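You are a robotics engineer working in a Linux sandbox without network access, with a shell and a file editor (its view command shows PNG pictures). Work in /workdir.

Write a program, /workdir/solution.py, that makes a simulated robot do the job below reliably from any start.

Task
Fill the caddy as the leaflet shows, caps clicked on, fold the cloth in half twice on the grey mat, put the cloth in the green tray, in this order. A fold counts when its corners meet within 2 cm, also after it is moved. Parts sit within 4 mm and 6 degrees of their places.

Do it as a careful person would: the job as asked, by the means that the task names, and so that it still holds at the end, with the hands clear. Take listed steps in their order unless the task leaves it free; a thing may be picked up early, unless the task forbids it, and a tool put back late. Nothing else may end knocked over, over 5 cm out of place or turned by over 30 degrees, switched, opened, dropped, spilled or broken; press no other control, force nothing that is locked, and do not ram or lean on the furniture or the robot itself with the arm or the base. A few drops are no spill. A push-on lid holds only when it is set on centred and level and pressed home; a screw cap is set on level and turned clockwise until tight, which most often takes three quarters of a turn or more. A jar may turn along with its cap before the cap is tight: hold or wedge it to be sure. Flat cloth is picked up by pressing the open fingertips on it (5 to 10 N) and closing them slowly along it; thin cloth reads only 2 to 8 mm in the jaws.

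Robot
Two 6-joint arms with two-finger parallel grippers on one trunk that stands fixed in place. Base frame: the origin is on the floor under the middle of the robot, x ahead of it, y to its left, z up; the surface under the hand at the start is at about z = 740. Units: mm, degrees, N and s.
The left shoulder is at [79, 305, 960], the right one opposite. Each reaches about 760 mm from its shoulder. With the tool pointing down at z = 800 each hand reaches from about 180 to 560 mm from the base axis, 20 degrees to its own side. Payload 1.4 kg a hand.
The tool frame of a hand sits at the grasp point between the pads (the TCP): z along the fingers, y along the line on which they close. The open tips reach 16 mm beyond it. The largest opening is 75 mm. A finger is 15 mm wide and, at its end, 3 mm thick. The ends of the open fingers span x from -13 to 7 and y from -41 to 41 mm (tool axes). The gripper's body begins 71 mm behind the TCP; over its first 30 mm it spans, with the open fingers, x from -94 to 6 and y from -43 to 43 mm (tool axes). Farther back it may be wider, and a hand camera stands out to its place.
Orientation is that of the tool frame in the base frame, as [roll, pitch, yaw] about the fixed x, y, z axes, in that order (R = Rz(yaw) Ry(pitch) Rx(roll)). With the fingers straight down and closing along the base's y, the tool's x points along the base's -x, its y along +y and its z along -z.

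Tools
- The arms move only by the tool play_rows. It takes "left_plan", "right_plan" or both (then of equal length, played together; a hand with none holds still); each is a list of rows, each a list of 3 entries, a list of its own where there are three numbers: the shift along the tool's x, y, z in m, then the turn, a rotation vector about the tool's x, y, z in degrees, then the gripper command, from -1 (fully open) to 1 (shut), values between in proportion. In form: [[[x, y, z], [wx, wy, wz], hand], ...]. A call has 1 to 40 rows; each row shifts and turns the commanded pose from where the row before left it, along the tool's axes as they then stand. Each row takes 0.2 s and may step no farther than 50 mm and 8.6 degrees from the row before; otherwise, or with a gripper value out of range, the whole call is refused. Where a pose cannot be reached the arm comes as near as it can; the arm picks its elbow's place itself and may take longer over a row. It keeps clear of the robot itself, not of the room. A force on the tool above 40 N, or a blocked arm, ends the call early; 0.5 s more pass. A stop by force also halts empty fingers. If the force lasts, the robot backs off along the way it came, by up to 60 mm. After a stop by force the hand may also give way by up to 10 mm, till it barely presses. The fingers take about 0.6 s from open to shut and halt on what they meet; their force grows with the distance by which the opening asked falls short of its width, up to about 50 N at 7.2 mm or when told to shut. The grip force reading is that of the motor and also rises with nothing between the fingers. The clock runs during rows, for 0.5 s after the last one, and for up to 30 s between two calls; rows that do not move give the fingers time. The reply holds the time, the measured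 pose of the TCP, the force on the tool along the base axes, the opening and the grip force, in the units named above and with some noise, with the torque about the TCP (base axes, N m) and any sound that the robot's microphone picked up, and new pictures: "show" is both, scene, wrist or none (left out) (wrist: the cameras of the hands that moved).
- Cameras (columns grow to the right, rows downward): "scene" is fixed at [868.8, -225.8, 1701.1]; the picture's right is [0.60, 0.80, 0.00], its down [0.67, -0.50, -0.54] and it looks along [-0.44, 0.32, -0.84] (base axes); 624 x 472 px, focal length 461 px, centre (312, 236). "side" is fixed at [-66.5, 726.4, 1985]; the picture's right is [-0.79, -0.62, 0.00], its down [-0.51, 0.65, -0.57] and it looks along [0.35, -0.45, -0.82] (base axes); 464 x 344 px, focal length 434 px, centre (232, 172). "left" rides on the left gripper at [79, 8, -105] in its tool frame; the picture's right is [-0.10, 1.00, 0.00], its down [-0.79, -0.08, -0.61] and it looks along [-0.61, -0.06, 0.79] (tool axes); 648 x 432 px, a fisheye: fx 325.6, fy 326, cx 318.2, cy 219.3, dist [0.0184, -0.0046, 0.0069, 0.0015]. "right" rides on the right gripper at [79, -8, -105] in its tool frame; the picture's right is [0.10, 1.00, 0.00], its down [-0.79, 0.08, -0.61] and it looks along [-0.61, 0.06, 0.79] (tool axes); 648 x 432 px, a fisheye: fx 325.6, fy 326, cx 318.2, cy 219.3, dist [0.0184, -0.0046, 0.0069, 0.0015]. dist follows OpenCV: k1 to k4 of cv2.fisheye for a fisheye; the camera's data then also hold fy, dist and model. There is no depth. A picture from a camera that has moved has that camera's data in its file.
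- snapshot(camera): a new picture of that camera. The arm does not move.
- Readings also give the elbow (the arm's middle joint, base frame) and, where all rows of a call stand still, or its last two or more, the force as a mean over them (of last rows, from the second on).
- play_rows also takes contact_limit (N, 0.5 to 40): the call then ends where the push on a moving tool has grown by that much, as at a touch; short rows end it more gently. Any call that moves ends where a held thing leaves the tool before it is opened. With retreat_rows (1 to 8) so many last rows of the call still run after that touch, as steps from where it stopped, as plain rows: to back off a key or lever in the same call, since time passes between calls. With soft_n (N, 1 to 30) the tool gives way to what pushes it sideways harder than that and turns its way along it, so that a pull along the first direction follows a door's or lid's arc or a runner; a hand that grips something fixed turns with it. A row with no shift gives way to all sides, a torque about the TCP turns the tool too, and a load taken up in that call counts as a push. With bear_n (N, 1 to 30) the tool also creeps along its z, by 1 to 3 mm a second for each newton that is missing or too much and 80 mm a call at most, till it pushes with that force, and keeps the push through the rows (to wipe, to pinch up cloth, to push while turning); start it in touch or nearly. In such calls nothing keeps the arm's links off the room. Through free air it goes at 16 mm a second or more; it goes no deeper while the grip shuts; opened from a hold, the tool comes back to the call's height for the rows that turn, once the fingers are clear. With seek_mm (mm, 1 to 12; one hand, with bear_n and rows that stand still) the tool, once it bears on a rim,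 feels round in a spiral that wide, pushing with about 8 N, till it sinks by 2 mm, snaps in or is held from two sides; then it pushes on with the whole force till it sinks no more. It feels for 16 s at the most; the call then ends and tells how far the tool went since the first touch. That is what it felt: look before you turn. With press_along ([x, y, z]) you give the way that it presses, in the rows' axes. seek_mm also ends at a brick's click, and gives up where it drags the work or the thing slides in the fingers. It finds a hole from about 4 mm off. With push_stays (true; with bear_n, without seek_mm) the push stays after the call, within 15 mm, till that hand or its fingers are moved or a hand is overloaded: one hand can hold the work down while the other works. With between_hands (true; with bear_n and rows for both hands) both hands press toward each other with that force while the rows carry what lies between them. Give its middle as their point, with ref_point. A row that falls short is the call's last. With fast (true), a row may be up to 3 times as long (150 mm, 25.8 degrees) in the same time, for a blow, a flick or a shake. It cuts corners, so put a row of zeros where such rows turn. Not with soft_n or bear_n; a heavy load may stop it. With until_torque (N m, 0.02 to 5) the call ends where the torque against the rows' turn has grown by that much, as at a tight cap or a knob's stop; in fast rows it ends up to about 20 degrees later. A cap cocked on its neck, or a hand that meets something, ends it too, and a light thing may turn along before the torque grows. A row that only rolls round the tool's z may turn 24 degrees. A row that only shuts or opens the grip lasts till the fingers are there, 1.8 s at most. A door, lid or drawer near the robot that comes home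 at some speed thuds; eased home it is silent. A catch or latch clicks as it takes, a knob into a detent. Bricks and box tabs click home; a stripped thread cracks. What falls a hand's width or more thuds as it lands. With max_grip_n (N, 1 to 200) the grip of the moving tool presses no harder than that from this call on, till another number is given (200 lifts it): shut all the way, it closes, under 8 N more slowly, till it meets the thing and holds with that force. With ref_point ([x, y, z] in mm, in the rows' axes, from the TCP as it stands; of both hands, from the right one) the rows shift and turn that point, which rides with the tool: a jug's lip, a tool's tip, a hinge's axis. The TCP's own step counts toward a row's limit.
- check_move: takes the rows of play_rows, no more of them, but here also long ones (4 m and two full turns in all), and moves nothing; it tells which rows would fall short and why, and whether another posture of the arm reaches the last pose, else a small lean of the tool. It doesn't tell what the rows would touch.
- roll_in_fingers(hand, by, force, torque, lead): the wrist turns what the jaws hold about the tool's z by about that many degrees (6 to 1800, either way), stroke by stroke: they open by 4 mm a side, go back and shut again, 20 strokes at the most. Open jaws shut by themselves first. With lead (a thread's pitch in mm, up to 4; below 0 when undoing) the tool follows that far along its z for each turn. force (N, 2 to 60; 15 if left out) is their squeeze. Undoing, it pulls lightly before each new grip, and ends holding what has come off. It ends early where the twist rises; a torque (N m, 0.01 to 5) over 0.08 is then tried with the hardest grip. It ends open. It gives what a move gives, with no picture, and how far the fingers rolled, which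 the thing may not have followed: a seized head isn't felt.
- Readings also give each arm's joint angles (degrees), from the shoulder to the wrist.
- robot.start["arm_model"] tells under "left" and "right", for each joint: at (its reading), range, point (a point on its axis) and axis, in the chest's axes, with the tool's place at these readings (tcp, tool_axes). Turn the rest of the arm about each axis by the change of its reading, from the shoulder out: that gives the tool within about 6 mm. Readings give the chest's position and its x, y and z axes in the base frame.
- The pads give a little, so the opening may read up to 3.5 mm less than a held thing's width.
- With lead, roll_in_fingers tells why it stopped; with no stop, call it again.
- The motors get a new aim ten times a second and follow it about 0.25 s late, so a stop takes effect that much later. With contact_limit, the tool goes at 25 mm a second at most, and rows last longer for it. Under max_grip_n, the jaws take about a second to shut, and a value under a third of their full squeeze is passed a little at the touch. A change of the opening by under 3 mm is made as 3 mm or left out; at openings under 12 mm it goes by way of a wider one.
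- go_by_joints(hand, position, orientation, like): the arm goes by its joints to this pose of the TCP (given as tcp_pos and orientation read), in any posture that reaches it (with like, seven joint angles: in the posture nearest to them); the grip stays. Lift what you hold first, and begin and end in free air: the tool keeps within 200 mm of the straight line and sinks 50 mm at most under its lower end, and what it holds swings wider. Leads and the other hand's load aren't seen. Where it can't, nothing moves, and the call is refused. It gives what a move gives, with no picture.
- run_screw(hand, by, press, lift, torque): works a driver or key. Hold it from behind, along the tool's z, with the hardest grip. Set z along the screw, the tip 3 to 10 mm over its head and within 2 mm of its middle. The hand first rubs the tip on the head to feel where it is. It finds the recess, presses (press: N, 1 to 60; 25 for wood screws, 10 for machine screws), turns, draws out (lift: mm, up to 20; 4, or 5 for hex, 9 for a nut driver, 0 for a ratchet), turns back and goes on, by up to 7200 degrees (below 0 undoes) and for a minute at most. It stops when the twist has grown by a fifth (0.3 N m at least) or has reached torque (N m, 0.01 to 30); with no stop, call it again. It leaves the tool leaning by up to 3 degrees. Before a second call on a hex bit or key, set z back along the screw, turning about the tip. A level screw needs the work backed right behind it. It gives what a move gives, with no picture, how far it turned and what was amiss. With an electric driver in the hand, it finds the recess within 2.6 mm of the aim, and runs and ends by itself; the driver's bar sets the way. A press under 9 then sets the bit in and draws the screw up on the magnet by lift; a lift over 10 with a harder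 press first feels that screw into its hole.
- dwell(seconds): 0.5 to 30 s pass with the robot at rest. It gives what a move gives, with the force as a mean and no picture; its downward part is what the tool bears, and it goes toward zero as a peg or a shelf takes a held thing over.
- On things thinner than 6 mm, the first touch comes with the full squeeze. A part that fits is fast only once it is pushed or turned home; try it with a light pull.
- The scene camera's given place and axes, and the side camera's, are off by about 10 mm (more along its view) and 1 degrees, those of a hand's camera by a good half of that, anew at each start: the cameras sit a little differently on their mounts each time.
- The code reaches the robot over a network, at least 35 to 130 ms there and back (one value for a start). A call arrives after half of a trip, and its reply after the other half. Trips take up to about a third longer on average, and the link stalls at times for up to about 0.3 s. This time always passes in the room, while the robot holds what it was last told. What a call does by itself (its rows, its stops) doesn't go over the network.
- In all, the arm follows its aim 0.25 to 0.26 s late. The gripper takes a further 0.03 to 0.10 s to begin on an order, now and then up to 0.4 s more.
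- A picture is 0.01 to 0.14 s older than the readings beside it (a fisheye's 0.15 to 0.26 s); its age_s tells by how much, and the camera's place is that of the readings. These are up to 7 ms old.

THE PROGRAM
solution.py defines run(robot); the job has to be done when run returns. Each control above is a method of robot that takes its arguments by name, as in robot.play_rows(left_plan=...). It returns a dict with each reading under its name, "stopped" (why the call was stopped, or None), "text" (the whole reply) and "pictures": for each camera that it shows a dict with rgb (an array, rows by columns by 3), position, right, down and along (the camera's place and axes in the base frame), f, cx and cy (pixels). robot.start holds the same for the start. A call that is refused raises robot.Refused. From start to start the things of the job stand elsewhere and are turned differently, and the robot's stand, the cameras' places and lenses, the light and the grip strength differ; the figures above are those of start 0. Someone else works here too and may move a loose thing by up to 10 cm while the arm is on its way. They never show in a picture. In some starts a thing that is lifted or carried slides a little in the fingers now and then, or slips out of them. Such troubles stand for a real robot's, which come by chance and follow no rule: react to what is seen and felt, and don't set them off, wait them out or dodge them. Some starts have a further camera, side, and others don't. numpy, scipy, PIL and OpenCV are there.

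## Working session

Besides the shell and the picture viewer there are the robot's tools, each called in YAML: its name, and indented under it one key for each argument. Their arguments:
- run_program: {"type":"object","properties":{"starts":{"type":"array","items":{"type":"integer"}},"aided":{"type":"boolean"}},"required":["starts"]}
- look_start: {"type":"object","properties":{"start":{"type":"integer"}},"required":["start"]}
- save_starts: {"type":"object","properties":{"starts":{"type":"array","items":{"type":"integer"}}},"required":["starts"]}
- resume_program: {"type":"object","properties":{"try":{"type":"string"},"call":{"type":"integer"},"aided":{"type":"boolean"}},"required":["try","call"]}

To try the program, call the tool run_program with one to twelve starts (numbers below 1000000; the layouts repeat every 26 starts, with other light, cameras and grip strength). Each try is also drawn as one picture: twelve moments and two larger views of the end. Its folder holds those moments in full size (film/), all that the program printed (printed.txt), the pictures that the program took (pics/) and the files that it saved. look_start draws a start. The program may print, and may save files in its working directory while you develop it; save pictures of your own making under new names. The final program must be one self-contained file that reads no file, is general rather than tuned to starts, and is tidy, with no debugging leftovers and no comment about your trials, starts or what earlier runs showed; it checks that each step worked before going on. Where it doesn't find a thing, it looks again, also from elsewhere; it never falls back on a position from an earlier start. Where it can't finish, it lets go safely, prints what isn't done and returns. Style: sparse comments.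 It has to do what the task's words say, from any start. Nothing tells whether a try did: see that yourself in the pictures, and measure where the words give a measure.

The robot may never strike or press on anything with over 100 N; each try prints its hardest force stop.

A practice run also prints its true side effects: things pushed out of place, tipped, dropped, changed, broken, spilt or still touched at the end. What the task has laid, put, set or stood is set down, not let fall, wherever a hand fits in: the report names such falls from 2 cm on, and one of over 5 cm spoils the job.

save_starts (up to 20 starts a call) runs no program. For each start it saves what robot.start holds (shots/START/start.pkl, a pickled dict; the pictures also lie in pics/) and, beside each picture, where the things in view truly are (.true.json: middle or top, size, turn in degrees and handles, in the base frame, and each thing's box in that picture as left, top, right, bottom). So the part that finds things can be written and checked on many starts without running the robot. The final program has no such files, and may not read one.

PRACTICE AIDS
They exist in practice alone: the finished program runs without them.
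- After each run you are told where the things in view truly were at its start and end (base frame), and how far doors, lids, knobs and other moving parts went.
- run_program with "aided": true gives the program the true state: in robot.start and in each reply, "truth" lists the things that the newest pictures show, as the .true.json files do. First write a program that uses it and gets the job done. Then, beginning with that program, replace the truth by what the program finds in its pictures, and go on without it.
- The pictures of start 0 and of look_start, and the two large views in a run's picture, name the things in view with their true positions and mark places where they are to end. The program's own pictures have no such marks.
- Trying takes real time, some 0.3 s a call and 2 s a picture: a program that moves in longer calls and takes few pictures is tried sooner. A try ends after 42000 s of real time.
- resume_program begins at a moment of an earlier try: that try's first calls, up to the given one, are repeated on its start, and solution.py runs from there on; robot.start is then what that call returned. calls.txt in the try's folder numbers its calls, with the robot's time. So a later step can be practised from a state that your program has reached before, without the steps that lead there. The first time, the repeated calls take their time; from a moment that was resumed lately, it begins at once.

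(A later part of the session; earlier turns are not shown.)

```bash
cd /workdir; cat > t85.py <<'E'
# fold-1 history of c0 against its landing in fold 2
import glob,re,sys,numpy as np
rows=[]
for d in glob.glob('runs/1[4-9][0-9]_start*'):
    r=int(d[5:8])
    if not int(sys.argv[1])<=r<=int(sys.argv[2]): continue
    t=open(d+'/out.txt',errors='ignore').read();i=t.find('\nFOLD_ONCE')
    if i<0: continue
    a=re.search(r'\nabove .*SPREAD.*',t[i:])
    if not a: continue
    p=np.array(a[0].split('|')[1].split(','),float);u=(p[0]-p[1])*.707
    h=t[:i+120];s=' '.join(re.findall(r'@c0 (?:open|iron|up) f\S+ t(\S+)',h));F=[np.array(l.split('|')[1].split(','),float) for l in re.findall(r'\n(?:above|FOLD_ONCE) .*',h)]
    ins=re.findall(r'insets \[ *(\S+)\. +(\S+)\.\]',h)[-1]
    P=re.findall(r'pinch (\w)\w+ tilt (\d+) z (\S+) (\S+) -> (\S+) inner slid (\S+) opening (\S+)',t[i:i+a.start()])
    rows.append((u,'%.0f %s in%s,%s %s > %s n%d sl%s'%(u,d[5:].replace('_start','/'),*ins,s,' '.join('%.0f,%.0f'%((f[0]+f[1])*.707,f[2]) for f in F[:-1]),len(P),P[-1][5])))
print('\n'.join(r[1] for r in sorted(rows)))
E
python3 t85.py 154 156
```

```text
-13 155/8 in20,-21 -13,14 -9,1 -9,1 -9,3 > -9,2 n1 sl4.1
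-5 156/14 in20,-22 -9,5 -6,2 -7,1 -7,3 > -7,2 n1 sl-0.7
-4 154/50 in19,-20 -9,3 -9,1 -9,1 -10,9 > -10,8 n1 sl1.5
-1 156/0 in24,-23 -20,22 -4,2 -4,1 -1,5 > -1,4 n1 sl-3.1
0 154/41 in19,-24 -13,5 -13,1 -12,1 -13,10 > -13,9 n1 sl-1.4
1 155/18 in21,-23 -11,5 -10,2 -9,1 -10,4 > -10,3 n1 sl4.0
2 154/43 in20,-23 -12,14 -8,1 -8,1 -10,12 > -11,11 n1 sl-0.5
2 154/45 in22,-26 -10,3 -10,1 -10,1 -9,3 > -8,2 n1 sl-1.8
2 156/12 in22,-23 -9,6 -8,2 -8,1 -8,3 > -8,2 n1 sl-1.8
2 156/4 in20,-22 -12,14 -10,2 -10,1 -9,3 > -9,2 n2 sl-1.7
3 155/4 in20,-22 -9,8 -9,2 -9,1 -9,9 > -9,8 n1 sl2.3
3 156/18 in19,-21 -9,7 -8,2 -8,1 -10,11 > -10,10 n1 sl3.5
4 154/47 in19,-22 -13,14 -9,1 -9,1 -11,12 > -11,11 n1 sl-0.4
4 156/3 in20,-24 -11,10 -10,1 -11,1 -11,3 > -11,2 n1 sl-2.8
6 154/51 in22,-22 -12,12 -11,2 -11,1 -11,3 > -11,2 n1 sl1.4
8 155/12 in22,-23 -12,9 -11,1 -11,1 -11,3 > -11,2 n1 sl4.1
9 156/13 in23,24 -8,11 -4,2 -5,1 -6,3 > -6,2 n2 sl-5.7
12 156/22 in21,-22 -9,3 -9,2 -9,1 -9,3 > -9,2 n1 sl0.0
13 154/32 in25,28 -6,12 -3,2 -3,1 -3,3 > -4,2 n1 sl0.4
15 155/13 in21,-21 -9,4 -9,2 -9,1 -9,4 > -9,3 n1 sl2.0
16 154/35 in22,24 -42,5 -30,4 -24,23 -19,24 > -18,23 -10,19 n1 sl0.8
20 156/70 in26,22 -7,10 -4,2 -4,2 -4,3 > -4,2 n1 sl-2.9
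22 154/44 in21,-20 -10,7 -10,2 -9,1 -11,10 > -11,9 n1 sl0.9
23 156/44 in19,-23 -4,10 -2,3 -2,1 -4,10 > -4,9 n2 sl-1.0
```

```bash
cd /workdir; python3 - <<'E'
import re
s=open('t83.py').read()
s=s[:s.index("    rows.append((abs(pitch)")]+'''    pin=re.findall(r'pin \\[ *(\\S+)\\. +(\\S+)\\.\\] \\[ *(\\S+)\\. +(\\S+)\\.\\]',t)
    if not pin: continue
    pin=np.array(pin[-1],float);f=np.array(g('laid')[0][0].split(','),float);fo=np.array(g('open')[0][0].split(','),float);L=uv(l[0])
    rows.append((lean,'%s n%d l%.0f pin%d,%d f%d,%d fo%d,%d sl%s op%s lz%d,%d c0 %d extra %.0f'%(d[5:].replace('_start','/'),len(P),lean,pin[0],pin[2],*f,*fo,P[-1][5],P[-1][6],L[0,2]-f[1],L[2,2]-f[1],A[0,0],A[0,0]-f[0]-pin[0])))
print('\\n'.join(r[1] for r in sorted(rows)))
'''
open('t86.py','w').write(s)
E
python3 t86.py 150 156
```

```text
153/23 n2 l4 pin36,39 f-46,10 fo-44,7 sl0.2 op3.8 lz36,-1 c0 4 extra 14
153/20 n1 l5 pin31,33 f-33,10 fo-31,9 sl-2.3 op2.6 lz13,7 c0 -17 extra -15
154/50 n1 l7 pin29,38 f-41,10 fo-39,7 sl1.5 op3.2 lz17,-1 c0 -4 extra 8
153/24 n1 l7 pin24,34 f-37,12 fo-36,8 sl1.7 op2.0 lz5,2 c0 -6 extra 7
156/4 n2 l14 pin30,28 f-39,10 fo-40,13 sl-1.7 op2.3 lz16,8 c0 2 extra 11
156/13 n2 l15 pin34,32 f-32,12 fo-35,10 sl-5.7 op2.7 lz15,8 c0 9 extra 7
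155/13 n1 l15 pin24,35 f-33,12 fo-36,8 sl2.0 op2.4 lz9,4 c0 15 extra 24
156/0 n1 l16 pin32,33 f-35,12 fo-37,9 sl-3.1 op2.7 lz3,0 c0 -1 extra 2
154/32 n1 l17 pin29,34 f-33,13 fo-33,8 sl0.4 op2.9 lz17,10 c0 13 extra 17
156/12 n1 l17 pin28,36 f-36,11 fo-36,12 sl-1.8 op2.0 lz6,3 c0 2 extra 10
155/8 n1 l17 pin18,27 f-32,12 fo-31,9 sl4.1 op2.2 lz0,-3 c0 -13 extra 1
155/4 n1 l17 pin25,35 f-39,9 fo-39,8 sl2.3 op2.7 lz15,-1 c0 3 extra 17
155/12 n1 l17 pin25,36 f-39,10 fo-40,7 sl4.1 op2.3 lz12,13 c0 8 extra 22
154/45 n1 l20 pin27,35 f-32,15 fo-35,7 sl-1.8 op3.0 lz18,4 c0 2 extra 7
156/3 n1 l21 pin24,34 f-33,10 fo-34,9 sl-2.8 op2.5 lz5,1 c0 4 extra 13
154/35 n1 l24 pin27,34 f-36,11 fo-34,9 sl0.8 op3.2 lz24,-2 c0 16 extra 25
156/14 n1 l24 pin28,34 f-34,11 fo-34,11 sl-0.7 op2.8 lz4,0 c0 -5 extra 1
153/14 n1 l25 pin25,35 f-36,9 fo-37,9 sl1.2 op2.8 lz5,4 c0 4 extra 15
154/47 n1 l25 pin25,35 f-33,13 fo-35,8 sl-0.4 op2.8 lz2,4 c0 4 extra 12
154/43 n1 l25 pin26,36 f-38,11 fo-35,10 sl-0.5 op1.9 lz3,7 c0 2 extra 14
154/41 n1 l25 pin23,36 f-34,12 fo-35,9 sl-1.4 op2.2 lz6,6 c0 0 extra 11
153/3 n1 l25 pin25,35 f-35,12 fo-35,8 sl-0.3 op3.1 lz9,4 c0 8 extra 18
153/15 n1 l28 pin33,34 f-32,11 fo-34,10 sl0.0 op2.6 lz15,3 c0 11 extra 10
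155/18 n1 l29 pin25,35 f-42,11 fo-40,10 sl4.0 op2.6 lz14,-2 c0 1 extra 18
154/51 n1 l29 pin22,33 f-33,11 fo-35,10 sl1.4 op2.2 lz5,4 c0 6 extra 17
156/18 n1 l30 pin23,33 f-39,10 fo-38,11 sl3.5 op1.9 lz8,-1 c0 3 extra 19
153/18 n1 l30 pin26,36 f-40,13 fo-39,9 sl2.7 op3.3 lz17,-2 c0 5 extra 19
154/44 n1 l32 pin25,35 f-36,12 fo-36,8 sl0.9 op3.5 lz14,0 c0 22 extra 33
156/44 n2 l32 pin33,31 f-38,11 fo-40,8 sl-1.0 op3.0 lz18,-2 c0 23 extra 28
156/70 n1 l36 pin31,35 f-33,11 fo-32,14 sl-2.9 op1.9 lz8,4 c0 20 extra 22
156/22 n1 l46 pin26,35 f-35,11 fo-35,12 sl0.0 op2.7 lz11,3 c0 12 extra 21
153/22 n1 l49 pin31,34 f-35,14 fo-34,10 sl0.0 op3.1 lz10,0 c0 25 extra 29
```

```bash
cd /workdir; for r in 152 153 154 155; do ./uv.sh $r FOLD_AGAIN gripped STOW | sed -E "s/^/$r\//; s/ F1 [^ ]+//; s/ gripped/ g/; s/ STOW/ E/" | grep F2 | cut -c1-150; done
```

```text
152/3: truth1,in13,close15,n26,back70,arc0.45 F2 -141,-2,23|-5,2,2|-12,-2,7 S143/141
152/4: truth1,in13,close15,n26,n15,roll12,slides0 F2 -134,-30,32|-30,-50,7|-6,6,5 S141/137
152/12: truth1,in13,close15,n26,n19,slides0 F2 -76,66,4|37,40,0|47,40,0 S126/126
152/13: truth1,in13,close15,n26,n15,slides0 F2 51,34,5|59,56,13|-200,189,1 S295/295
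152/14: truth1,in13,close15,n26 F2 -76,59,11|-6,1,10|-8,12,6 S96/96
152/22: truth1,in13,close15,n26,n15,roll12,slides0 F2 -136,-20,51|-33,-20,3|-17,-25,12 S146/137
152/30: truth1,in13,close15,n26 F2 -6,-5,13|-6,2,8|-6,-2,8 S15/8
152/38: truth1,in13,close15,n26,n19,slides0 F2 -6,-11,18|-3,-6,2|0,-7,4 S22/13
152/40: truth1,in13,close15,n26,back70,arc0.45 F2 0,-24,11|-6,1,10|3,-25,17 S31/28
153/3: h29 F2 8,-1,1|-4,5,1|-2,-2,6 S13/13 g 6,-1,11|-3,0,1|-5,1,7 S14/11 E 13,-4,6|1,4,1|5,6,5 S15/14
153/14: h29 F2 6,1,3|1,6,2|-1,5,5 S8/8 g 1,-1,14|-1,-1,1|-5,1,10 S14/7 E 6,-3,8|2,-1,5|-2,5,6 S11/11
153/15: h29 F2 11,1,1|-6,15,8|0,6,15 S23/22 g 13,-1,1|-4,1,1|-4,1,10 S19/16 E 281,-15,0|257,-9,0|272,8,-2 S281/281
153/18: h29 F2 5,-1,3|-8,3,2|-6,1,17 S18/14 g 6,-1,0|-8,0,1|0,-1,19 S20/14 E 231,-6,4|218,-5,4|230,1,19 S232/231
153/20: h29 F2 -5,-2,3|7,0,4|-6,2,9 S14/14 g -2,-1,11|10,-1,0|-5,-1,14 S20/15 E 2,1,7|7,-14,-5|0,4,11 S26/20
153/22: h29 F2 15,-2,0|-5,6,2|10,3,7 S22/22 g 13,5,25|-2,1,1|11,3,23 S29/16 E 194,-40,16|91,-95,7|197,-44,22 S203/201
153/23: h29 F2 14,-13,0|-12,16,4|0,4,9 S39/39 g 8,1,14|-15,16,6|-10,0,3 S29/28 E 13,-4,15|-9,21,4|-1,8,10 S35/34
153/24: h29 F2 0,4,4|-3,0,2|-4,1,6 S7/5 g 3,0,4|-2,1,1|-3,0,7 S8/6 E 4,5,6|1,-1,5|-1,1,7 S8/6
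154/32: F2 13,-1,3|-4,8,2|5,4,5 S19/19 g 3,1,29|-4,-1,-1|-1,-1,24 S31/8 E 6,-3,34|-4,8,8|7,8,32 S35/14
154/35: F2 16,11,0|-13,3,2|-9,-12,15 S37/34 g 22,1,-3|-4,0,0|-8,-2,17 S36/30 E 20,-4,4|-4,3,5|-1,-4,33 S36/25
154/41: F2 0,-3,4|-8,-4,2|-1,1,7 S10/9 g 1,0,1|-11,1,1|-2,1,4 S13/13 E 1,3,9|-7,-1,8|-3,7,8 S11/10
154/43: d(11,14,17) F2 4,3,2|-8,-4,2|-1,1,4 S15/15 g 3,0,11|-8,1,1|-4,1,12 S15/11 E 0,7,18|-2,-4,5|-6,11,15 S20/15
154/44: d(11,14,17) F2 21,5,0|-2,5,2|4,9,18 S25/23 g 21,-8,18|-1,-1,5|-4,0,31 S31/27 E 264,-30,-5|252,-27,-30|264,-17,13 S266/266
154/45: F2 3,-14,3|-2,19,7|-6,2,8 S34/34 g 2,-1,6|-5,1,1|-11,2,19 S22/13 E 11,-6,0|3,0,2|-6,10,9 S24/22
154/47: d(11,14,17) F2 4,4,5|-9,2,2|-1,4,9 S13/13 g 1,-1,16|-6,-1,1|-5,1,5 S17/8 E -1,14,17|0,-6,9|-6,13,18 S23/20
154/50: d(11,14,17) F2 -2,1,3|-4,3,2|-4,8,17 S19/9 g -1,0,9|-1,1,1|-4,1,2 S9/4 E 4,4,5|2,-1,4|4,15,11 S19/16
154/51: d(11,14,17) F2 7,-1,3|-6,-3,2|-3,3,5 S13/13 g 6,-1,11|-11,1,0|-6,1,5 S20/16 E 8,12,2|-1,-4,1|-1,19,1 S23/23
155/4: combs((14,0),),slides0,deep(35,) F2 3,3,6|-6,4,3|-13,-1,17 S21/16
155/8: combs((14,0),),slides0,deep(27,) F2 -13,-1,3|-3,-3,10|-28,10,6 S31/30
155/12: combs((14,0),),slides0,deep(35,) F2 8,5,1|-2,15,2|-4,1,6 S15/15
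155/13: combs((14,0),),slides0,deep(35,) F2 15,5,1|1,8,0|11,7,7 S16/16
155/18: combs((14,0),),slides0,deep(35,) F2 1,-4,4|2,-1,3|-10,3,18 S21/13
```

```bash
cd /workdir; ./f3.sh 156 13 70 22 3 0; ./f3.sh 153 15 18 22; ./f3.sh 154 44 41
```

```text
13 FOLD_A 9,-6,0|-6,11,1|-4,2,17; tilt 26 z 0.4 -0.7 -> -0.6 slid -30.2 opening 3.4; grippe 11,-1,9|-5,-1,1|-5,-1,15; lifted 8,-1,11|-5,-1,-1|-9,-1,13; drape skew -6 tilt 39; down 290,13,5|276,13,-5|273,14,8; freed 289,19,-7|270,4,-21|272,21,-3; aslant 289,19,-9|270,4,-21|273,20,-4; height 18 [23 2 14 19]; patted 281,23,-27|267,6,-27|270,30,-26; height 2 [28 1 1 2]; c23 [287 9] outmost [287 8] top [269 18] [271 22]; above 284,16,-28|265,4,-28|275,33,-12; c23 [285 9] outmost [293 5] top [273 10] [276 25]
70 FOLD_A 20,-4,0|-6,10,2|-10,-6,8; tilt 27 z -1.5 -2.0 -> -1.8 slid -47.9 opening 4.3; grippe 18,2,28|-4,0,3|-1,0,19; lifted -14,-6,98|-3,11,15|-30,-7,84; drape skew -10 tilt 39; height 35 [-1 -1 21 26]; height 21 [-1 -1 16 15]; STUCK the cloth does not lie in the tray
22 FOLD_A 12,-2,0|-4,3,3|-2,-2,10; tilt 26 z -0.4 -1.3 -> -0.8 slid -30.4 opening 3.9; grippe 15,1,19|-5,-1,11|0,1,16; lifted 9,1,21|-7,0,7|-5,2,13; drape skew -13 tilt 45; down 13,2,26|-4,1,12|0,3,19; freed 18,-11,28|6,-10,2|6,0,19; height 34 [ 6 8 34 25]; patted 8,-30,3|6,-10,-2|8,-1,13; height 17 [ 5 3 8 18]; patted 7,-31,-3|6,-11,-2|11,1,1
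3 FOLD_A 6,3,8|-1,0,5|-4,2,13; tilt 26 z -0.0 -0.8 -> -0.6 slid -30.1 opening 2.2; grippe 3,0,3|0,0,2|-6,1,9; lifted 1,0,4|-1,1,2|-10,1,6; drape skew -3 tilt 39; down 2,1,4|-1,1,2|-9,1,7; freed 4,5,2|4,-2,2|-4,4,17; height 9 [ 1 3 3 18]; c23 [9 3] outmost [10 4] top [2 6] [-4 3]; STOW 4,7,2|4,-1,3|-2,6,16
0 FOLD_A 0,0,3|3,1,2|-4,3,9; tilt 26 z -0.4 -0.9 -> -1.0 slid -21.4 opening 2.1; grippe 2,-1,2|3,0,1|-1,0,4; lifted 1,0,4|2,-1,3|-3,0,4; drape skew -4 tilt 36; down 1,0,3|3,0,2|-2,1,4; freed 4,0,7|6,-1,2|4,1,9; height 7 [ 1 3 8 10]; c23 [ 7 -6] outmost [ 7 -10] top [ 3 -8] [3 1]; STOW 4,0,5|7,-1,2|4,1,8
15 FOLD_A 11,1,1|-6,15,8|0,6,15; tilt 26 z -0.2 -1.0 -> -0.7 slid -31.5 opening 3.5; grippe 13,-1,1|-4,1,1|-4,1,10; lifted 11,-1,5|-4,1,0|-6,1,8; drape skew -4 tilt 42; down 277,-21,10|261,-21,6|259,-20,14; freed 279,-23,-6|261,-25,-6|264,-16,0; height 9 [7 1 1 7]; c23 [279 -26] outmost [279 -27] top [260 -19] [264 -20]; above 281,-26,-5|260,-24,-3|272,-2,-5; c23 [278 -26] outmost [281 -32] top [270 -9] [272 -6]; above 274,-39,0|254,-23,4|267,-15,2; c23 [272 -25] outmost [275 -41] top [249 -42] [266 -19]; above 283,-31,2|256,-25,0|269,-4,-4; c23 [275 -27] outmost [283 -36] top [267 -9] [269 -8]; above 279,-34,0|255,-27,0|273,-10,-2; c23 [273 -28] outmost [282 -37] top [270 -15] [273 -14]; STOW 281,-15,0|257,-9,0|272,8,-2
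18 FOLD_A 5,-1,3|-8,3,2|-6,1,17; tilt 27 z -0.7 -1.9 -> -1.9 slid -29.7 opening 3.7; grippe 6,-1,0|-8,0,1|0,-1,19; lifted 6,-1,2|-8,1,-2|-6,0,18; drape skew -9 tilt 39; down 233,-25,13|218,-26,12|223,-25,31; freed 230,-21,4|217,-19,4|229,-14,23; height 18 [-3 1 1 20]; patted 230,-18,4|218,-17,4|230,-11,19; height 13 [-3 1 1 16]; c23 [243 -9] outmost [241 -13] top [237 -13] [230 -20]; STOW 231,-6,4|218,-5,4|230,1,19
22 FOLD_A 15,-2,0|-5,6,2|10,3,7; tilt 26 z 0.8 -0.5 -> 0.3 slid -46.2 opening 4.3; grippe 13,5,25|-2,1,1|11,3,23; lifted 4,3,30|-2,1,1|4,1,27; drape skew -11 tilt 45; down 198,-65,40|91,-95,7|197,-67,37; freed 194,-40,16|91,-95,7|197,-44,22; height 14 [-3 4 13 19]; c23 [206 -59] outmost [207 -61] top [197 -52] [194 -53]
44 FOLD_A 21,5,0|-2,5,2|4,9,18; tilt 27 z 1.0 -0.1 -> 0.9 slid -38.8 opening 4.2; grippe 21,-8,18|-1,-1,5|-4,0,31; lifted -3,-10,91|-21,-3,72|-31,-1,96; drape skew -11 tilt 39; down 258,-56,3|249,-47,-6|240,-44,18; freed 260,-52,1|248,-52,-26|261,-42,17; STOW 264,-30,-5|252,-27,-30|264,-17,13
41 FOLD_A 0,-3,4|-8,-4,2|-1,1,7; tilt 26 z -0.4 -1.1 -> -1.2 slid -21.2 opening 2.4; grippe 1,0,1|-11,1,1|-2,1,4; lifted 0,0,2|-12,1,-3|-4,1,3; drape skew -5 tilt 42; down 1,1,3|-11,0,-1|-4,1,4; freed 1,2,11|-9,-2,8|-3,7,9; height 10 [ 1 9 12 10]; c23 [2 3] outmost [1 3] top [-7 6] [-3 8]; STOW 1,3,9|-7,-1,8|-3,7,8
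```

```bash
cd /workdir; cat > t87.py <<'E'
# first fold-2 picks: c3 pin depth -> miss / H / good
import glob,re,sys,numpy as np,collections
T=collections.defaultdict(list)
for d in glob.glob('runs/1[0-9][0-9]_start*'):
    r=int(d[5:8])
    if not int(sys.argv[1])<=r<=int(sys.argv[2]) or r in(151,152): continue
    try: t=open(d+'/out.txt',errors='ignore').read()
    except: continue
    i=t.find('\nFOLD_ONCE')
    if i<0: continue
    t=t[i:];t=t[:t.find('FOLD_AGAIN')]
    m=re.search(r'pin \[ *(\S+)\. +(\S+)\.\] \[ *(\S+)\. +(\S+)\.\]\n +pinch (\w+) tilt (\d+) z (\S+) (\S+) -> (\S+) inner slid (\S+) opening (\S+)',t);b=re.search(r'blue (\S+)',t)
    if not m or not b: continue
    up=re.search(r'@c3 up f\S+ t(\S+),(\S+)',t)
    k='m' if float(b[1])>.5 or float(m[11])<1.1 else '?' if not up else 'H' if int(up[2])>=14 else 'g'
    T[int(m[3])].append('%s(%s %s t%s d%.0f s%.0f)'%(k,m[1],m[4],m[6],float(m[8])-float(m[7]),float(m[10])))
for k in sorted(T): print(k,' '.join(sorted(T[k])))
E
python3 t87.py 135 156
```

```text
33 g(22 4 t8 d3 s1) g(23 2 t10 d4 s4) g(31 7 t10 d3 s-2) g(32 4 t18 d5 s-3)
34 H(27 3 t8 d2 s1) H(33 3 t8 d3 s0) g(24 4 t13 d4 s-3) g(24 9 t10 d3 s2) g(28 4 t8 d5 s-1) g(29 5 t8 d3 s0) g(31 0 t10 d2 s0) m(25 5 t13 d4 s-3) m(25 6 t14 d4 s-3) m(25 6 t20 d5 s-4)
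35 ?(24 3 t9 d3 s1) ?(29 3 t9 d3 s2) H(25 -1 t12 d3 s1) g(25 2 t9 d3 s-0) g(25 2 t9 d3 s1) g(25 5 t8 d3 s-0) g(26 -2 t14 d4 s0) g(27 2 t9 d3 s-2) g(31 -0 t19 d7 s-3) m(31 2 t14 d4 s-5)
36 H(26 1 t9 d3 s3) g(23 2 t8 d3 s-1) g(26 2 t9 d2 s-0) g(28 2 t7 d4 s-2) m(32 -3 t13 d6 s1) m(35 1 t20 d2 s3)
38 H(29 2 t9 d3 s2)
```

```bash
cd /workdir; cat dev/cgo.py | cut -c1-220; ls tmp/cal | tr '\n' ' '; grep -n "def grip" -A14 src/g_motion.py; grep -n "def play" -A32 src/g_motion.py
```

```text
def run(robot):
    robot = Rec(robot); t0 = time.time(); S = os.getcwd().split('start')[-1].split('_')[0]; f = '/workdir/tmp/cal/%s.pkl' % S
    try:
        pick_variant(); THICK.update(K('thick', {})); PRESS.update(K('press', {}))
        if robot.start['clock'] > 1: b = restore(Folder, robot); b.__dict__.setdefault('snaps', 0)
        elif os.path.exists(f):
            b = Folder.__new__(Folder); b.__dict__.update(undump(f, robot)); b.__dict__.setdefault('snaps', 0)
            for a in b.arms: a.lead[:] = 0; a.grip = -1.; a.read(robot.start); a.order = a.q.copy()
            b.park(b.right); b.park(b.left)
        else: b = Folder(robot); b.calibrate(); dump(b.__dict__, f)
        if not b.things:
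            b.furnish()
            if b.bottle.pose.p[1] < b.mat.p[1] + 275 or S == "5": b.find(b.caddy); b.place(b.bottle); b.park(b.left); b.park(b.right); log('CLEARED')
        b.fixtures[0] = box(-2000, 2000, -2000, 2000, 0, TABLE + 22); stage = getattr(b, 'stage', 0)
        for k, name in enumerate(K('steps', ['fold_once', 'fold_again', 'stow'])):
            if k < stage: continue
            getattr(b, name)(); b.park(b.left); b.park(b.right); b.shot(name); b.tell(name.upper()); b.stage = k + 1; checkpoint(b, name.replace('_', '-'))
    except Stuck as e: log('STUCK', e, *[f.name for f in traceback.extract_tb(e.__traceback__)][2:])
    except Exception: print(traceback.format_exc()[-300:]); log(traceback.format_exc())
    print('calls', robot.n, 'real %.0f' % (time.time() - t0))
0.pkl 1.pkl 10.pkl 12.pkl 13.pkl 14.pkl 15.pkl 18.pkl 2.pkl 20.pkl 22.pkl 23.pkl 24.pkl 29.pkl 3.pkl 30.pkl 38.pkl 4.pkl 40.pkl 44.pkl 5.pkl 56.pkl 6.pkl 70.pkl 8.pkl 88:    def grip(self, arm, width, rows=4, **options):
89-        for _ in range(3):
90-            with suppress(Halted):
91-                return self.play({arm: [arm.order] * rows}, [jaw(width)] * rows, **options)
92-        raise Stuck('the fingers do not move')
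93-
94-    def bearing_on(self, arm, force, point):
95-        """Motor orders with which a point of the tool pushes with a force on what it touches."""
96-        give = np.degrees(force @ arm.levers(point)) / STIFFNESS
97-        arm.lead = np.sign(give)
98-        return arm.q + give + STICTION * np.tanh(give / .3)
99-
100-    def look(self, arm):
101-        reply = self.play({arm: [arm.order]}, show='wrist')
102-        return View(arm, reply['pictures'][arm.side]['rgb'])
34:    def play(self, orders, grips=None, **options):
35-        """Sends each arm its motor orders, cut into rows that the robot accepts."""
36-        if not all(np.isfinite(o).all() for o in orders.values()):
37-            raise Stuck('a pose is out of reach')
38-        orders = {arm: np.clip(o, Q_LOW + .3, Q_HIGH - .3) for arm, o in orders.items()}
39-        sizes = [np.maximum(norm(shift) / 42, norm(swing) / 7.5) for shift, swing in (arm.steps(o) for arm, o in orders.items())]
40-        times = np.concatenate([k + np.arange(1, n + 1) / n for k, n in enumerate(np.max(sizes, 0).astype(int) + 1)])
41-        rows = {arm: resample(np.c_[np.r_[[arm.order], o], np.r_[arm.grip, [arm.grip] * len(o) if grips is None else grips]], times)
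42-                for arm, o in orders.items()}
43-        for part in np.array_split(np.arange(len(times)), (len(times) + 39) // 40):
44-            plans = {arm.side + '_plan': arm.rows(r[part, :6], r[part, 6]) for arm, r in rows.items()}
45-            try:
46-                reply = self.robot.play_rows(**plans, **options)
47-            except self.robot.Refused as refusal:
48-                raise Stuck(str(refusal))
49-            self.snaps += any(line.startswith('heard') and ('snap' in line or 'click' in line) for line in reply['text'].splitlines())
50-            for arm, r in rows.items():
51-                arm.order, arm.grip = r[part[-1], :6], r[part[-1], 6]
52-                arm.read(reply)
53-            if reply['stopped'] or 'fell short' in reply['text'] or 'out of reach' in reply['text']:
54-                for arm in rows:
55-                    arm.order = arm.q.copy()
56-                raise (Slipped if 'held thing' in reply['text'] else Halted)(reply['stopped'] or 'a pose was out of reach')
57-        return reply
58-
59-    def follow(self, paths, free=True):
60-        """Takes the arms along paths of joint angles; in free air, what they miss corrects the next orders."""
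61-        self.play({arm: arm.orders(path) for arm, path in paths.items()})
62-        for arm, path in paths.items():
63-            if free:
64-                arm.order = arm.order + .4 * np.clip(arm.q - path[-1], -1.5, 1.5)
65-
66-    def glide(self, arm, goal, step=20., free=True):
```

```bash
cd /workdir; cp src/m_cloth.py dev/old18_m_cloth.txt; cp src/l_pinch.py dev/old18_l_pinch.txt; PYTHONPATH=. python3 - <<'E'
from ed import *
sub('dev/cdbg.py',"""        try: os.mkdir('/workdir/tmp/lock/%d' % k); break""","""        try: os.mkdir('/workdir/tmp/lock/%d' % k + isinstance(V, tuple) * os.getcwd().split('start')[-1].split('_')[0].rjust(6, '_')); break""")
sub('src/m_cloth.py',"""        persist(self.carry, poses(np.inf, comb, comb), 6, wide)
""","""        persist(self.play, {arm: [arm.order] for arm in hinges}, [jaw(13)])
        persist(self.carry, poses(np.inf, comb, comb), 6, wide)
""")
sub('src/m_cloth.py',"""        log('   inset %.0f %.0f'""","""        hinge -= K('hu', 0) * unit(across + ahead)
        log('   inset %.0f %.0f'""")
sub('src/l_pinch.py',"2: 2.2,","2: 2.6,")
E
./var.sh none "(dict(hu=8), dict(hu=11,deep=(30,35,41),short=0,in1=4))" dbg cdbg cgo
```

```text
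(no output)
```

run_program:
  starts: [44,44,22,22,13,13,12,12,3,3,40,40]
  aided: true

```text
start 44: the program ran to its end; ended at 503 s after 236 calls; force stops 0; side effects: none; picture: runs/157_start44/film.png
truly, at the start (base frame, mm): marker caddy middle [691.0, 256.0, 763.0], turned 2.0 degrees; black marker middle [473.0, 397.0, 755.0], turned -90.0 degrees; blue marker middle [473.0, 485.0, 755.0], turned -90.0 degrees; red marker middle [473.0, 355.0, 755.0], turned -90.0 degrees; green marker middle [473.0, 441.0, 755.0], turned -90.0 degrees; board eraser middle [718.0, 420.0, 755.0], turned 51.0 degrees; board spray bottle middle [516.0, 222.0, 798.0], turned 91.0 degrees; black marker cap middle [392.0, 222.0, 750.0], turned -145.0 degrees; blue marker cap middle [440.0, 222.0, 750.0], turned -79.0 degrees; red marker cap middle [358.0, 466.0, 750.0], turned -42.0 degrees; green marker cap middle [533.0, 302.0, 750.0], turned -52.0 degrees; cloth middle [584.0, -5.0, 744.0], its own corners [[413.0, 127.0, 743.0], [450.0, -176.0, 743.0], [755.0, -132.0, 743.0], [720.0, 153.0, 743.0]], 99% lying open; grey mat top [584.0, -5.0, 742.0], turned -90.0 degrees; tray top [759.0, -339.0, 744.0], turned -96.0 degrees
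truly, at the end (base frame, mm): marker caddy middle [691.0, 256.0, 763.0], turned 2.0 degrees; black marker middle [473.0, 397.0, 755.0], turned -90.0 degrees; blue marker middle [473.0, 485.0, 755.0], turned -90.0 degrees; red marker middle [473.0, 355.0, 755.0], turned -90.0 degrees; green marker middle [473.0, 441.0, 755.0], turned -90.0 degrees; board eraser middle [718.0, 420.0, 755.0], turned 51.0 degrees; board spray bottle middle [751.0, 239.0, 804.0], turned 99.0 degrees; black marker cap middle [392.0, 222.0, 750.0], turned -145.0 degrees; blue marker cap middle [440.0, 222.0, 750.0], turned -79.0 degrees; red marker cap middle [358.0, 466.0, 750.0], turned -42.0 degrees; green marker cap middle [533.0, 302.0, 750.0], turned -52.0 degrees; cloth middle [757.0, -348.0, 749.0], its own corners [[801.0, -441.0, 757.0], [811.0, -428.0, 762.0], [807.0, -434.0, 757.0], [808.0, -427.0, 766.0]], 27% lying open; grey mat top [584.0, -5.0, 742.0], turned -90.0 degrees; tray top [743.0, -336.0, 744.0], turned -97.0 degrees
calls 236 real 729

start 22: the program ran to its end; ended at 335 s after 143 calls; force stops 0; side effects: none; picture: runs/157_start22/film.png
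truly, at the start (base frame, mm): marker caddy middle [589.0, 200.0, 763.0], turned -90.0 degrees; black marker middle [423.0, 297.0, 755.0], turned -90.0 degrees; blue marker middle [423.0, 385.0, 755.0], turned -90.0 degrees; red marker middle [423.0, 255.0, 755.0], turned -90.0 degrees; green marker middle [423.0, 341.0, 755.0], turned -90.0 degrees; board eraser middle [595.0, 369.0, 755.0], turned -155.0 degrees; board spray bottle middle [480.0, 180.0, 798.0], turned -35.0 degrees; black marker cap middle [350.0, 95.0, 750.0], turned 29.0 degrees; blue marker cap middle [322.0, 309.0, 750.0], turned 0.0 degrees; red marker cap middle [674.0, 239.0, 750.0], turned 13.0 degrees; green marker cap middle [475.0, 123.0, 750.0], turned -176.0 degrees; cloth middle [582.0, -85.0, 744.0], its own corners [[408.0, 44.0, 743.0], [451.0, -259.0, 743.0], [755.0, -209.0, 741.0], [715.0, 77.0, 743.0]], 99% lying open; grey mat top [534.0, -105.0, 742.0], turned -90.0 degrees; tray top [609.0, -443.0, 744.0], turned -91.0 degrees
truly, at the end (base frame, mm): marker caddy middle [589.0, 200.0, 763.0], turned -90.0 degrees; black marker middle [423.0, 297.0, 755.0], turned -90.0 degrees; blue marker middle [423.0, 385.0, 755.0], turned -90.0 degrees; red marker middle [423.0, 255.0, 755.0], turned -90.0 degrees; green marker middle [423.0, 341.0, 755.0], turned -90.0 degrees; board eraser middle [595.0, 369.0, 755.0], turned -155.0 degrees; board spray bottle middle [480.0, 180.0, 798.0], turned -35.0 degrees; black marker cap middle [350.0, 95.0, 750.0], turned 29.0 degrees; blue marker cap middle [322.0, 309.0, 750.0], turned 0.0 degrees; red marker cap middle [674.0, 239.0, 750.0], turned 13.0 degrees; green marker cap middle [475.0, 123.0, 750.0], turned -176.0 degrees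; cloth middle [615.0, -451.0, 754.0], its own corners [[693.0, -529.0, 758.0], [682.0, -527.0, 745.0], [628.0, -489.0, 745.0], [687.0, -533.0, 756.0]], 24% lying open; grey mat top [534.0, -105.0, 742.0], turned -90.0 degrees; tray top [609.0, -443.0, 744.0], turned -91.0 degrees
calls 143 real 572

start 13: the program ran to its end; ended at 440 s after 197 calls; force stops 0; side effects: none; picture: runs/157_start13/film.png
truly, at the start (base frame, mm): marker caddy middle [539.0, 350.0, 763.0], turned -90.0 degrees; black marker middle [373.0, 447.0, 755.0], turned -90.0 degrees; blue marker middle [373.0, 535.0, 755.0], turned -90.0 degrees; red marker middle [373.0, 405.0, 755.0], turned -90.0 degrees; green marker middle [373.0, 491.0, 755.0], turned -90.0 degrees; board eraser middle [590.0, 506.0, 755.0], turned 178.0 degrees; board spray bottle middle [324.0, 269.0, 798.0], turned -22.0 degrees; black marker cap middle [297.0, 352.0, 750.0], turned -135.0 degrees; blue marker cap middle [408.0, 255.0, 750.0], turned 131.0 degrees; red marker cap middle [680.0, 458.0, 750.0], turned -103.0 degrees; green marker cap middle [641.0, 355.0, 750.0], turned -53.0 degrees; cloth middle [471.0, 13.0, 744.0], its own corners [[302.0, 149.0, 743.0], [333.0, -155.0, 743.0], [639.0, -118.0, 743.0], [610.0, 169.0, 743.0]], 99% lying open; grey mat top [484.0, 45.0, 742.0], turned -90.0 degrees; tray top [588.0, -255.0, 744.0], turned -91.0 degrees
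truly, at the end (base frame, mm): marker caddy middle [539.0, 350.0, 763.0], turned -90.0 degrees; black marker middle [373.0, 447.0, 755.0], turned -90.0 degrees; blue marker middle [373.0, 535.0, 755.0], turned -90.0 degrees; red marker middle [373.0, 405.0, 755.0], turned -90.0 degrees; green marker middle [373.0, 491.0, 755.0], turned -90.0 degrees; board eraser middle [590.0, 506.0, 755.0], turned 178.0 degrees; board spray bottle middle [517.0, 290.0, 804.0], turned -84.0 degrees; black marker cap middle [297.0, 352.0, 750.0], turned -135.0 degrees; blue marker cap middle [408.0, 255.0, 750.0], turned 131.0 degrees; red marker cap middle [680.0, 458.0, 750.0], turned -103.0 degrees; green marker cap middle [641.0, 355.0, 750.0], turned -53.0 degrees; cloth middle [592.0, -275.0, 749.0], its own corners [[660.0, -347.0, 749.0], [659.0, -349.0, 747.0], [660.0, -348.0, 745.0], [662.0, -344.0, 754.0]], 25% lying open; grey mat top [484.0, 45.0, 742.0], turned -90.0 degrees; tray top [585.0, -261.0, 744.0], turned -93.0 degrees
calls 197 real 625

start 12: the program ran to its end; ended at 568 s after 264 calls; force stops 0; side effects: none; picture: runs/157_start12/film.png
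truly, at the start (base frame, mm): marker caddy middle [571.0, 362.0, 763.0], turned -6.0 degrees; black marker middle [423.0, 497.0, 755.0], turned -90.0 degrees; blue marker middle [423.0, 585.0, 755.0], turned -90.0 degrees; red marker middle [423.0, 455.0, 755.0], turned -90.0 degrees; green marker middle [423.0, 541.0, 755.0], turned -90.0 degrees; board eraser middle [563.0, 501.0, 755.0], turned -7.0 degrees; board spray bottle middle [325.0, 233.0, 798.0], turned 72.0 degrees; black marker cap middle [327.0, 352.0, 750.0], turned 163.0 degrees; blue marker cap middle [429.0, 307.0, 750.0], turned -158.0 degrees; red marker cap middle [325.0, 452.0, 750.0], turned -124.0 degrees; green marker cap middle [723.0, 469.0, 750.0], turned -174.0 degrees; cloth middle [534.0, 95.0, 744.0], its own corners [[363.0, 227.0, 743.0], [400.0, -76.0, 743.0], [705.0, -32.0, 743.0], [670.0, 253.0, 743.0]], 99% lying open; grey mat top [534.0, 95.0, 742.0], turned -90.0 degrees; tray top [695.0, -223.0, 744.0], turned -107.0 degrees
truly, at the end (base frame, mm): marker caddy middle [571.0, 362.0, 763.0], turned -6.0 degrees; black marker middle [423.0, 497.0, 755.0], turned -90.0 degrees; blue marker middle [423.0, 585.0, 755.0], turned -90.0 degrees; red marker middle [423.0, 455.0, 755.0], turned -90.0 degrees; green marker middle [423.0, 541.0, 755.0], turned -90.0 degrees; board eraser middle [563.0, 501.0, 755.0], turned -7.0 degrees; board spray bottle middle [628.0, 335.0, 804.0], turned 23.0 degrees; black marker cap middle [327.0, 352.0, 750.0], turned 163.0 degrees; blue marker cap middle [429.0, 307.0, 750.0], turned -158.0 degrees; red marker cap middle [325.0, 452.0, 750.0], turned -124.0 degrees; green marker cap middle [723.0, 469.0, 750.0], turned -174.0 degrees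; cloth middle [672.0, -239.0, 748.0], its own corners [[722.0, -329.0, 758.0], [719.0, -329.0, 757.0], [722.0, -325.0, 753.0], [723.0, -324.0, 759.0]], 26% lying open; grey mat top [534.0, 95.0, 742.0], turned -90.0 degrees; tray top [675.0, -224.0, 744.0], turned -107.0 degrees
calls 264 real 778

start 3: the program ran to its end; ended at 441 s after 213 calls; force stops 0; side effects: none; picture: runs/157_start3/film.png
truly, at the start (base frame, mm): marker caddy middle [557.0, 248.0, 763.0], turned -171.0 degrees; black marker middle [373.0, 397.0, 755.0], turned -90.0 degrees; blue marker middle [373.0, 485.0, 755.0], turned -90.0 degrees; red marker middle [373.0, 355.0, 755.0], turned -90.0 degrees; green marker middle [373.0, 441.0, 755.0], turned -90.0 degrees; board eraser middle [669.0, 444.0, 755.0], turned 115.0 degrees; board spray bottle middle [512.0, 400.0, 798.0], turned -144.0 degrees; black marker cap middle [531.0, 483.0, 750.0], turned 92.0 degrees; blue marker cap middle [363.0, 272.0, 750.0], turned -70.0 degrees; red marker cap middle [464.0, 522.0, 750.0], turned -166.0 degrees; green marker cap middle [273.0, 469.0, 750.0], turned 80.0 degrees; cloth middle [473.0, -29.0, 744.0], its own corners [[293.0, 92.0, 743.0], [351.0, -208.0, 743.0], [652.0, -145.0, 743.0], [598.0, 139.0, 743.0]], 99% lying open; grey mat top [484.0, -5.0, 742.0], turned -90.0 degrees; tray top [680.0, -327.0, 744.0], turned -90.0 degrees
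truly, at the end (base frame, mm): marker caddy middle [557.0, 248.0, 763.0], turned -171.0 degrees; black marker middle [373.0, 397.0, 755.0], turned -90.0 degrees; blue marker middle [373.0, 485.0, 755.0], turned -90.0 degrees; red marker middle [373.0, 355.0, 755.0], turned -90.0 degrees; green marker middle [373.0, 441.0, 755.0], turned -90.0 degrees; board eraser middle [669.0, 444.0, 755.0], turned 115.0 degrees; board spray bottle middle [512.0, 400.0, 798.0], turned -144.0 degrees; black marker cap middle [531.0, 483.0, 750.0], turned 92.0 degrees; blue marker cap middle [363.0, 272.0, 750.0], turned -70.0 degrees; red marker cap middle [464.0, 522.0, 750.0], turned -166.0 degrees; green marker cap middle [273.0, 469.0, 750.0], turned 80.0 degrees; cloth middle [682.0, -344.0, 748.0], its own corners [[752.0, -414.0, 753.0], [753.0, -415.0, 752.0], [752.0, -414.0, 745.0], [753.0, -414.0, 755.0]], 26% lying open; grey mat top [484.0, -5.0, 742.0], turned -90.0 degrees; tray top [674.0, -332.0, 744.0], turned -91.0 degrees
calls 213 real 679

start 40: the program ran to its end; ended at 456 s after 227 calls; force stops 0; side effects: none; picture: runs/157_start40/film.png
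truly, at the start (base frame, mm): marker caddy middle [522.0, 297.0, 763.0], turned -86.0 degrees; black marker middle [373.0, 347.0, 755.0], turned -90.0 degrees; blue marker middle [373.0, 435.0, 755.0], turned -90.0 degrees; red marker middle [373.0, 305.0, 755.0], turned -90.0 degrees; green marker middle [373.0, 391.0, 755.0], turned -90.0 degrees; board eraser middle [652.0, 215.0, 755.0], turned -85.0 degrees; board spray bottle middle [535.0, 440.0, 798.0], turned 80.0 degrees; black marker cap middle [367.0, 246.0, 750.0], turned -37.0 degrees; blue marker cap middle [290.0, 194.0, 750.0], turned 41.0 degrees; red marker cap middle [377.0, 160.0, 750.0], turned 153.0 degrees; green marker cap middle [428.0, 218.0, 750.0], turned -153.0 degrees; cloth middle [520.0, -78.0, 744.0], its own corners [[362.0, 70.0, 743.0], [370.0, -235.0, 743.0], [678.0, -221.0, 743.0], [671.0, 67.0, 743.0]], 99% lying open; grey mat top [484.0, -55.0, 742.0], turned -90.0 degrees; tray top [715.0, -398.0, 744.0], turned -92.0 degrees
truly, at the end (base frame, mm): marker caddy middle [522.0, 297.0, 763.0], turned -86.0 degrees; black marker middle [373.0, 347.0, 755.0], turned -90.0 degrees; blue marker middle [373.0, 435.0, 755.0], turned -90.0 degrees; red marker middle [373.0, 305.0, 755.0], turned -90.0 degrees; green marker middle [373.0, 391.0, 755.0], turned -90.0 degrees; board eraser middle [652.0, 215.0, 755.0], turned -85.0 degrees; board spray bottle middle [535.0, 440.0, 798.0], turned 80.0 degrees; black marker cap middle [367.0, 246.0, 750.0], turned -37.0 degrees; blue marker cap middle [290.0, 194.0, 750.0], turned 41.0 degrees; red marker cap middle [377.0, 160.0, 750.0], turned 153.0 degrees; green marker cap middle [428.0, 218.0, 750.0], turned -153.0 degrees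; cloth middle [695.0, -409.0, 747.0], its own corners [[762.0, -486.0, 757.0], [767.0, -484.0, 752.0], [767.0, -480.0, 745.0], [765.0, -478.0, 755.0]], 27% lying open; grey mat top [484.0, -55.0, 742.0], turned -90.0 degrees; tray top [689.0, -395.0, 744.0], turned -92.0 degrees
calls 227 real 675
```

```bash
cd /workdir; ./uv.sh 157 FOLD_AGAIN gripped STOW; python3 t84.py 157 157; python3 t86.py 157 157; ./f3.sh 157 22 44; ./f2.sh 157 22 44
```

```text
3: hu8 F1 -9,-9|-9,5 F2 -4,-1,6|0,-3,5|-1,4,10 S11/7 gripped -3,0,4|-1,-1,2|-1,0,5 S5/3 STOW 0,0,8|1,0,7|1,1,10 S10/1
12: hu8 F1 -6,-10|-12,0 F2 0,1,3|-4,-1,2|-5,4,5 S8/6 gripped 1,0,9|-2,-1,2|-4,0,11 S12/6 STOW 4,-2,5|1,-4,4|0,1,6 S7/6
13: hu8 F1 -7,-6|-8,0 F2 -3,0,4|-4,5,1|-2,1,6 S7/6 gripped -3,0,2|-3,0,1|-3,0,4 S5/3 STOW -1,1,4|0,-1,2|-1,4,9 S10/6
22: hu8 F1 -5,-2|-7,5 F2 8,-4,0|-6,9,1|4,-6,3 S20/20 gripped 8,1,11|-5,-1,1|2,-1,13 S16/13 STOW 73,23,13|64,16,0|71,16,11 S77/76
40: hu8 F1 -7,-8|-5,5 F2 6,-3,4|1,10,4|-2,2,10 S13/13 gripped 4,-1,14|3,-1,1|-5,1,8 S14/9 STOW 1,-7,12|3,-3,7|-3,0,10 S14/9
44: hu8 F1 -5,-6|-12,2 F2 3,-17,3|-6,7,6|-8,-1,11 S26/25 gripped -4,0,2|-17,1,15|-13,0,24 S27/17 STOW 3,-8,0|-3,7,5|-6,4,9 S18/16
157/13 l15 -43,23/-41,18 1:-41,24/-42,20 2:-10,4/-25,7 3:-9,1/-14,2 6:-9,3/-14,11
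157/3 l24 -43,16/-43,14 1:-46,19/-44,15 2:-8,7/-27,11 3:-8,2/-26,6 5:-7,6/-29,8
157/40 l30 -49,23/-47,16 1:-48,29/-42,17 2:-2,6/-29,13 3:0,4/-26,5 5:0,5/-28,9
157/12 l15 -45,23/-44,16 1:-43,31/-41,21 2:-6,23/-33,22 3:0,3/-18,3 5:0,4/-18,7
157/44 l31 -48,31/-37,15 1:-49,20/-44,17 2:0,13/-23,12 3:-1,13/-25,12 4:0,9/-14,2 7:0,4/-16,9
157/22 l45 -51,24/-41,15 1:-49,27/-41,18 2:0,19/-31,22 3:0,19/-36,22 4:7,1/-12,3
157/12 n2 l14 pin28,33 f-43,9 fo-45,12 sl-1.4 op2.3 lz14,7 c0 0 extra 15
157/13 n1 l15 pin26,35 f-42,11 fo-42,9 sl-0.3 op2.7 lz12,7 c0 -9 extra 7
157/3 n1 l22 pin22,34 f-41,9 fo-42,12 sl-0.1 op2.5 lz7,5 c0 -8 extra 11
157/40 n1 l27 pin26,35 f-44,10 fo-43,12 sl0.6 op2.9 lz13,6 c0 0 extra 18
157/44 n1 l29 pin25,34 f-40,15 fo-43,9 sl-0.8 op2.8 lz16,0 c0 1 extra 16
157/22 n1 l43 pin29,34 f-40,13 fo-43,11 sl-1.1 op2.7 lz11,2 c0 6 extra 17
22 FOLD_A 8,-4,0|-6,9,1|4,-6,3; tilt 26 z -0.1 -0.9 -> -0.6 slid -26.5 opening 3.9; grippe 8,1,11|-5,-1,1|2,-1,13; lifted 4,-1,12|-5,-1,-1|-3,-1,12; drape skew -13 tilt 45; down 68,17,26|60,16,13|62,16,26; freed 73,23,13|64,16,0|71,16,11; height 15 [ 1 1 14 12]; c23 [77 20] outmost [77 18] top [69 14] [73 12]
44 FOLD_A 3,-17,3|-6,7,6|-8,-1,11; tilt 26 z -2.1 -2.9 -> -2.7 slid -30.0 opening 4.2; grippe -4,0,2|-17,1,15|-13,0,24; lifted -4,0,0|-21,1,9|-19,1,19; drape skew -10 tilt 39; down -5,-1,0|-21,-1,10|-18,1,20; freed 1,2,4|-12,6,13|-11,9,19; height 18 [11 24 15 30]; patted 2,2,2|-4,13,10|-3,14,13; height 19 [ 5 15 7 18]; patted 2,2,2|-1,13,7|0,17,12; STOW 3,-8,0|-3,7,5|-6,4,9
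22 left pin [29 2] [34 -1]; left tilt 11 z -0.2 2.6 -> 1.7 slid -1.1 opening 2.7; blue 0.00 21; inset -20 26; laid45 -52,-1,24|-8,10,1|-42,-5,15; laid f-40,13 t-42,16; open f-43,11 t-36,23; iron f-17,7 t-11,3; up f-25,36 t-12,6 v7; above 6,-3,0|-8,11,2|-13,6,5; above 8,-4,0|-6,9,1|4,-6,3
44 left pin [25 -1] [34 -1]; left tilt 13 z -0.3 2.6 -> 1.4 slid -0.8 opening 2.8; blue 0.00 21; inset -21 27; laid31 -48,13,31|-8,6,10|-37,2,15; laid f-40,15 t-38,16; open f-43,9 t-25,13; iron f-14,6 t-12,3; up f-13,38 t-16,10 v-5; above 1,-18,4|-6,6,7|-16,-4,9; above 3,-17,3|-6,7,6|-8,-1,11
```

```bash
cd /workdir; grep -ah "^stack" runs/15[67]_start*/out.txt | awk '{print $(NF-1), $NF}' | tr '\n' ';'; grep -a -B1 "^gripped" runs/157_start*/out.txt | grep pinch | awk '{print $1,$NF}' | sed 's/runs.157_//; s/.out.txt-//' | tr '\n' ';'; python3 - <<'E'
import glob,re,numpy as np
for d in sorted(glob.glob('/workdir/runs/15[3467]_start*')):
    t=open(d+'/out.txt',errors='ignore').read();m=re.search(r'\nstack .*',t)
    if not m: continue
    l=m[0];P=[np.zeros(3)]+[np.array(p.split(','),float) for p in l.split('|')[1:4]];E=[np.array(e.split(','),float) for e in l.split('err ')[1].split()]
    print(d[14:].replace('_start','/'),'max %.0f'%max((p[0]-p[1])*.707 for p in P),*['%.0f'%((e[0]-e[1])*.707) for e in E],end='; ')
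E
```

```text
-1.1,0.6 -0.1,0.5;0.8,-0.0 3.6,-3.4;0.9,-0.4 11.3,2.8;1.7,0.0 3.7,-1.6;-0.6,-0.6 1.1,-2.8;1.6,-0.4 1.3,-1.5;2.0,-0.0 5.1,-4.4;0.3,-0.2 3.1,0.7;0.8,-1.0 -2.9,1.0;0.1,-1.4 0.8,1.3;0.5,-0.9 3.2,0.9;2.3,-0.1 3.3,-1.1;1.0,-0.7 0.6,0.2;1.8,-1.0 7.5,-3.3;1.7,-0.6 5.6,-3.1;-0.0,-1.4 10.0,2.4;start12 2.0;start13 2.0;start22 3.9;start3 2.2;start40 3.2;start44 4.2;153/14 max 6 2 2; 153/15 max 11 2 6; 153/18 max 5 1 10; 153/20 max 7 2 2; 153/22 max 15 0 3; 153/23 max 14 4 3; 153/24 max 0 2 4; 153/3 max 8 1 0; 154/32 max 13 1 -0; 154/35 max 16 1 2; 154/41 max 0 2 5; 154/43 max 4 1 1; 154/44 max 21 1 4; 154/45 max 3 1 6; 154/47 max 4 1 3; 154/50 max 0 1 12; 154/51 max 7 2 1; 156/0 max 3 -1 -0; 156/12 max 4 1 5; 156/13 max 9 1 6; 156/14 max 0 1 4; 156/18 max 3 0 3; 156/22 max 12 1 2; 156/3 max 6 1 7; 156/4 max 6 0 2; 156/44 max 23 1 -3; 156/70 max 20 1 -0; 157/12 max 0 1 2; 157/13 max 0 2 3; 157/22 max 8 1 0; 157/3 max 0 2 8; 157/40 max 6 2 6; 157/44 max 3 1 5; 
```

```bash
cd /workdir; python3 - <<'E'
import glob,re,numpy as np
for d in sorted(glob.glob('/workdir/runs/15[3467]_start*')):
    t=open(d+'/out.txt',errors='ignore').read();i=t.find('\nFOLD_AGAIN')
    if i<0: continue
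    l=t[i+1:].split('\n')[0];P=[np.zeros(3)]+[np.array(p.split(','),float) for p in l.split('|')[1:4]]
    m=re.findall(r'c23 \[ *(\S+)\. +\S+ outmost (None|\[ *\S+)',t[:i])
    print('%.0f:'%max((p[0]-p[1])*.707 for p in P),m[-1][0],m[-1][1].strip('[ .'),end='; ')
E
```

```text
6: 2 9; 11: 2 16; 5: 1 13; 7: 2 11; 15: 0 19; 14: 5 14; 0: 2 4; 8: 1 10; 13: 1 14; 16: 1 19; 0: 2 4; 4: 1 6; 21: 1 24; 3: 1 11; 4: 1 7; 0: 1 5; 7: 2 9; 3: -1 5; 4: 1 7; 9: 1 13; 0: 1 2; 3: 0 7; 12: 1 16; 6: 1 10; 6: 0 8; 23: 1 26; 20: 1 25; 0: 1 4; 0: 2 1; 8: 1 11; 0: 2 6; 6: 2 12; 3: 1 12; 
```

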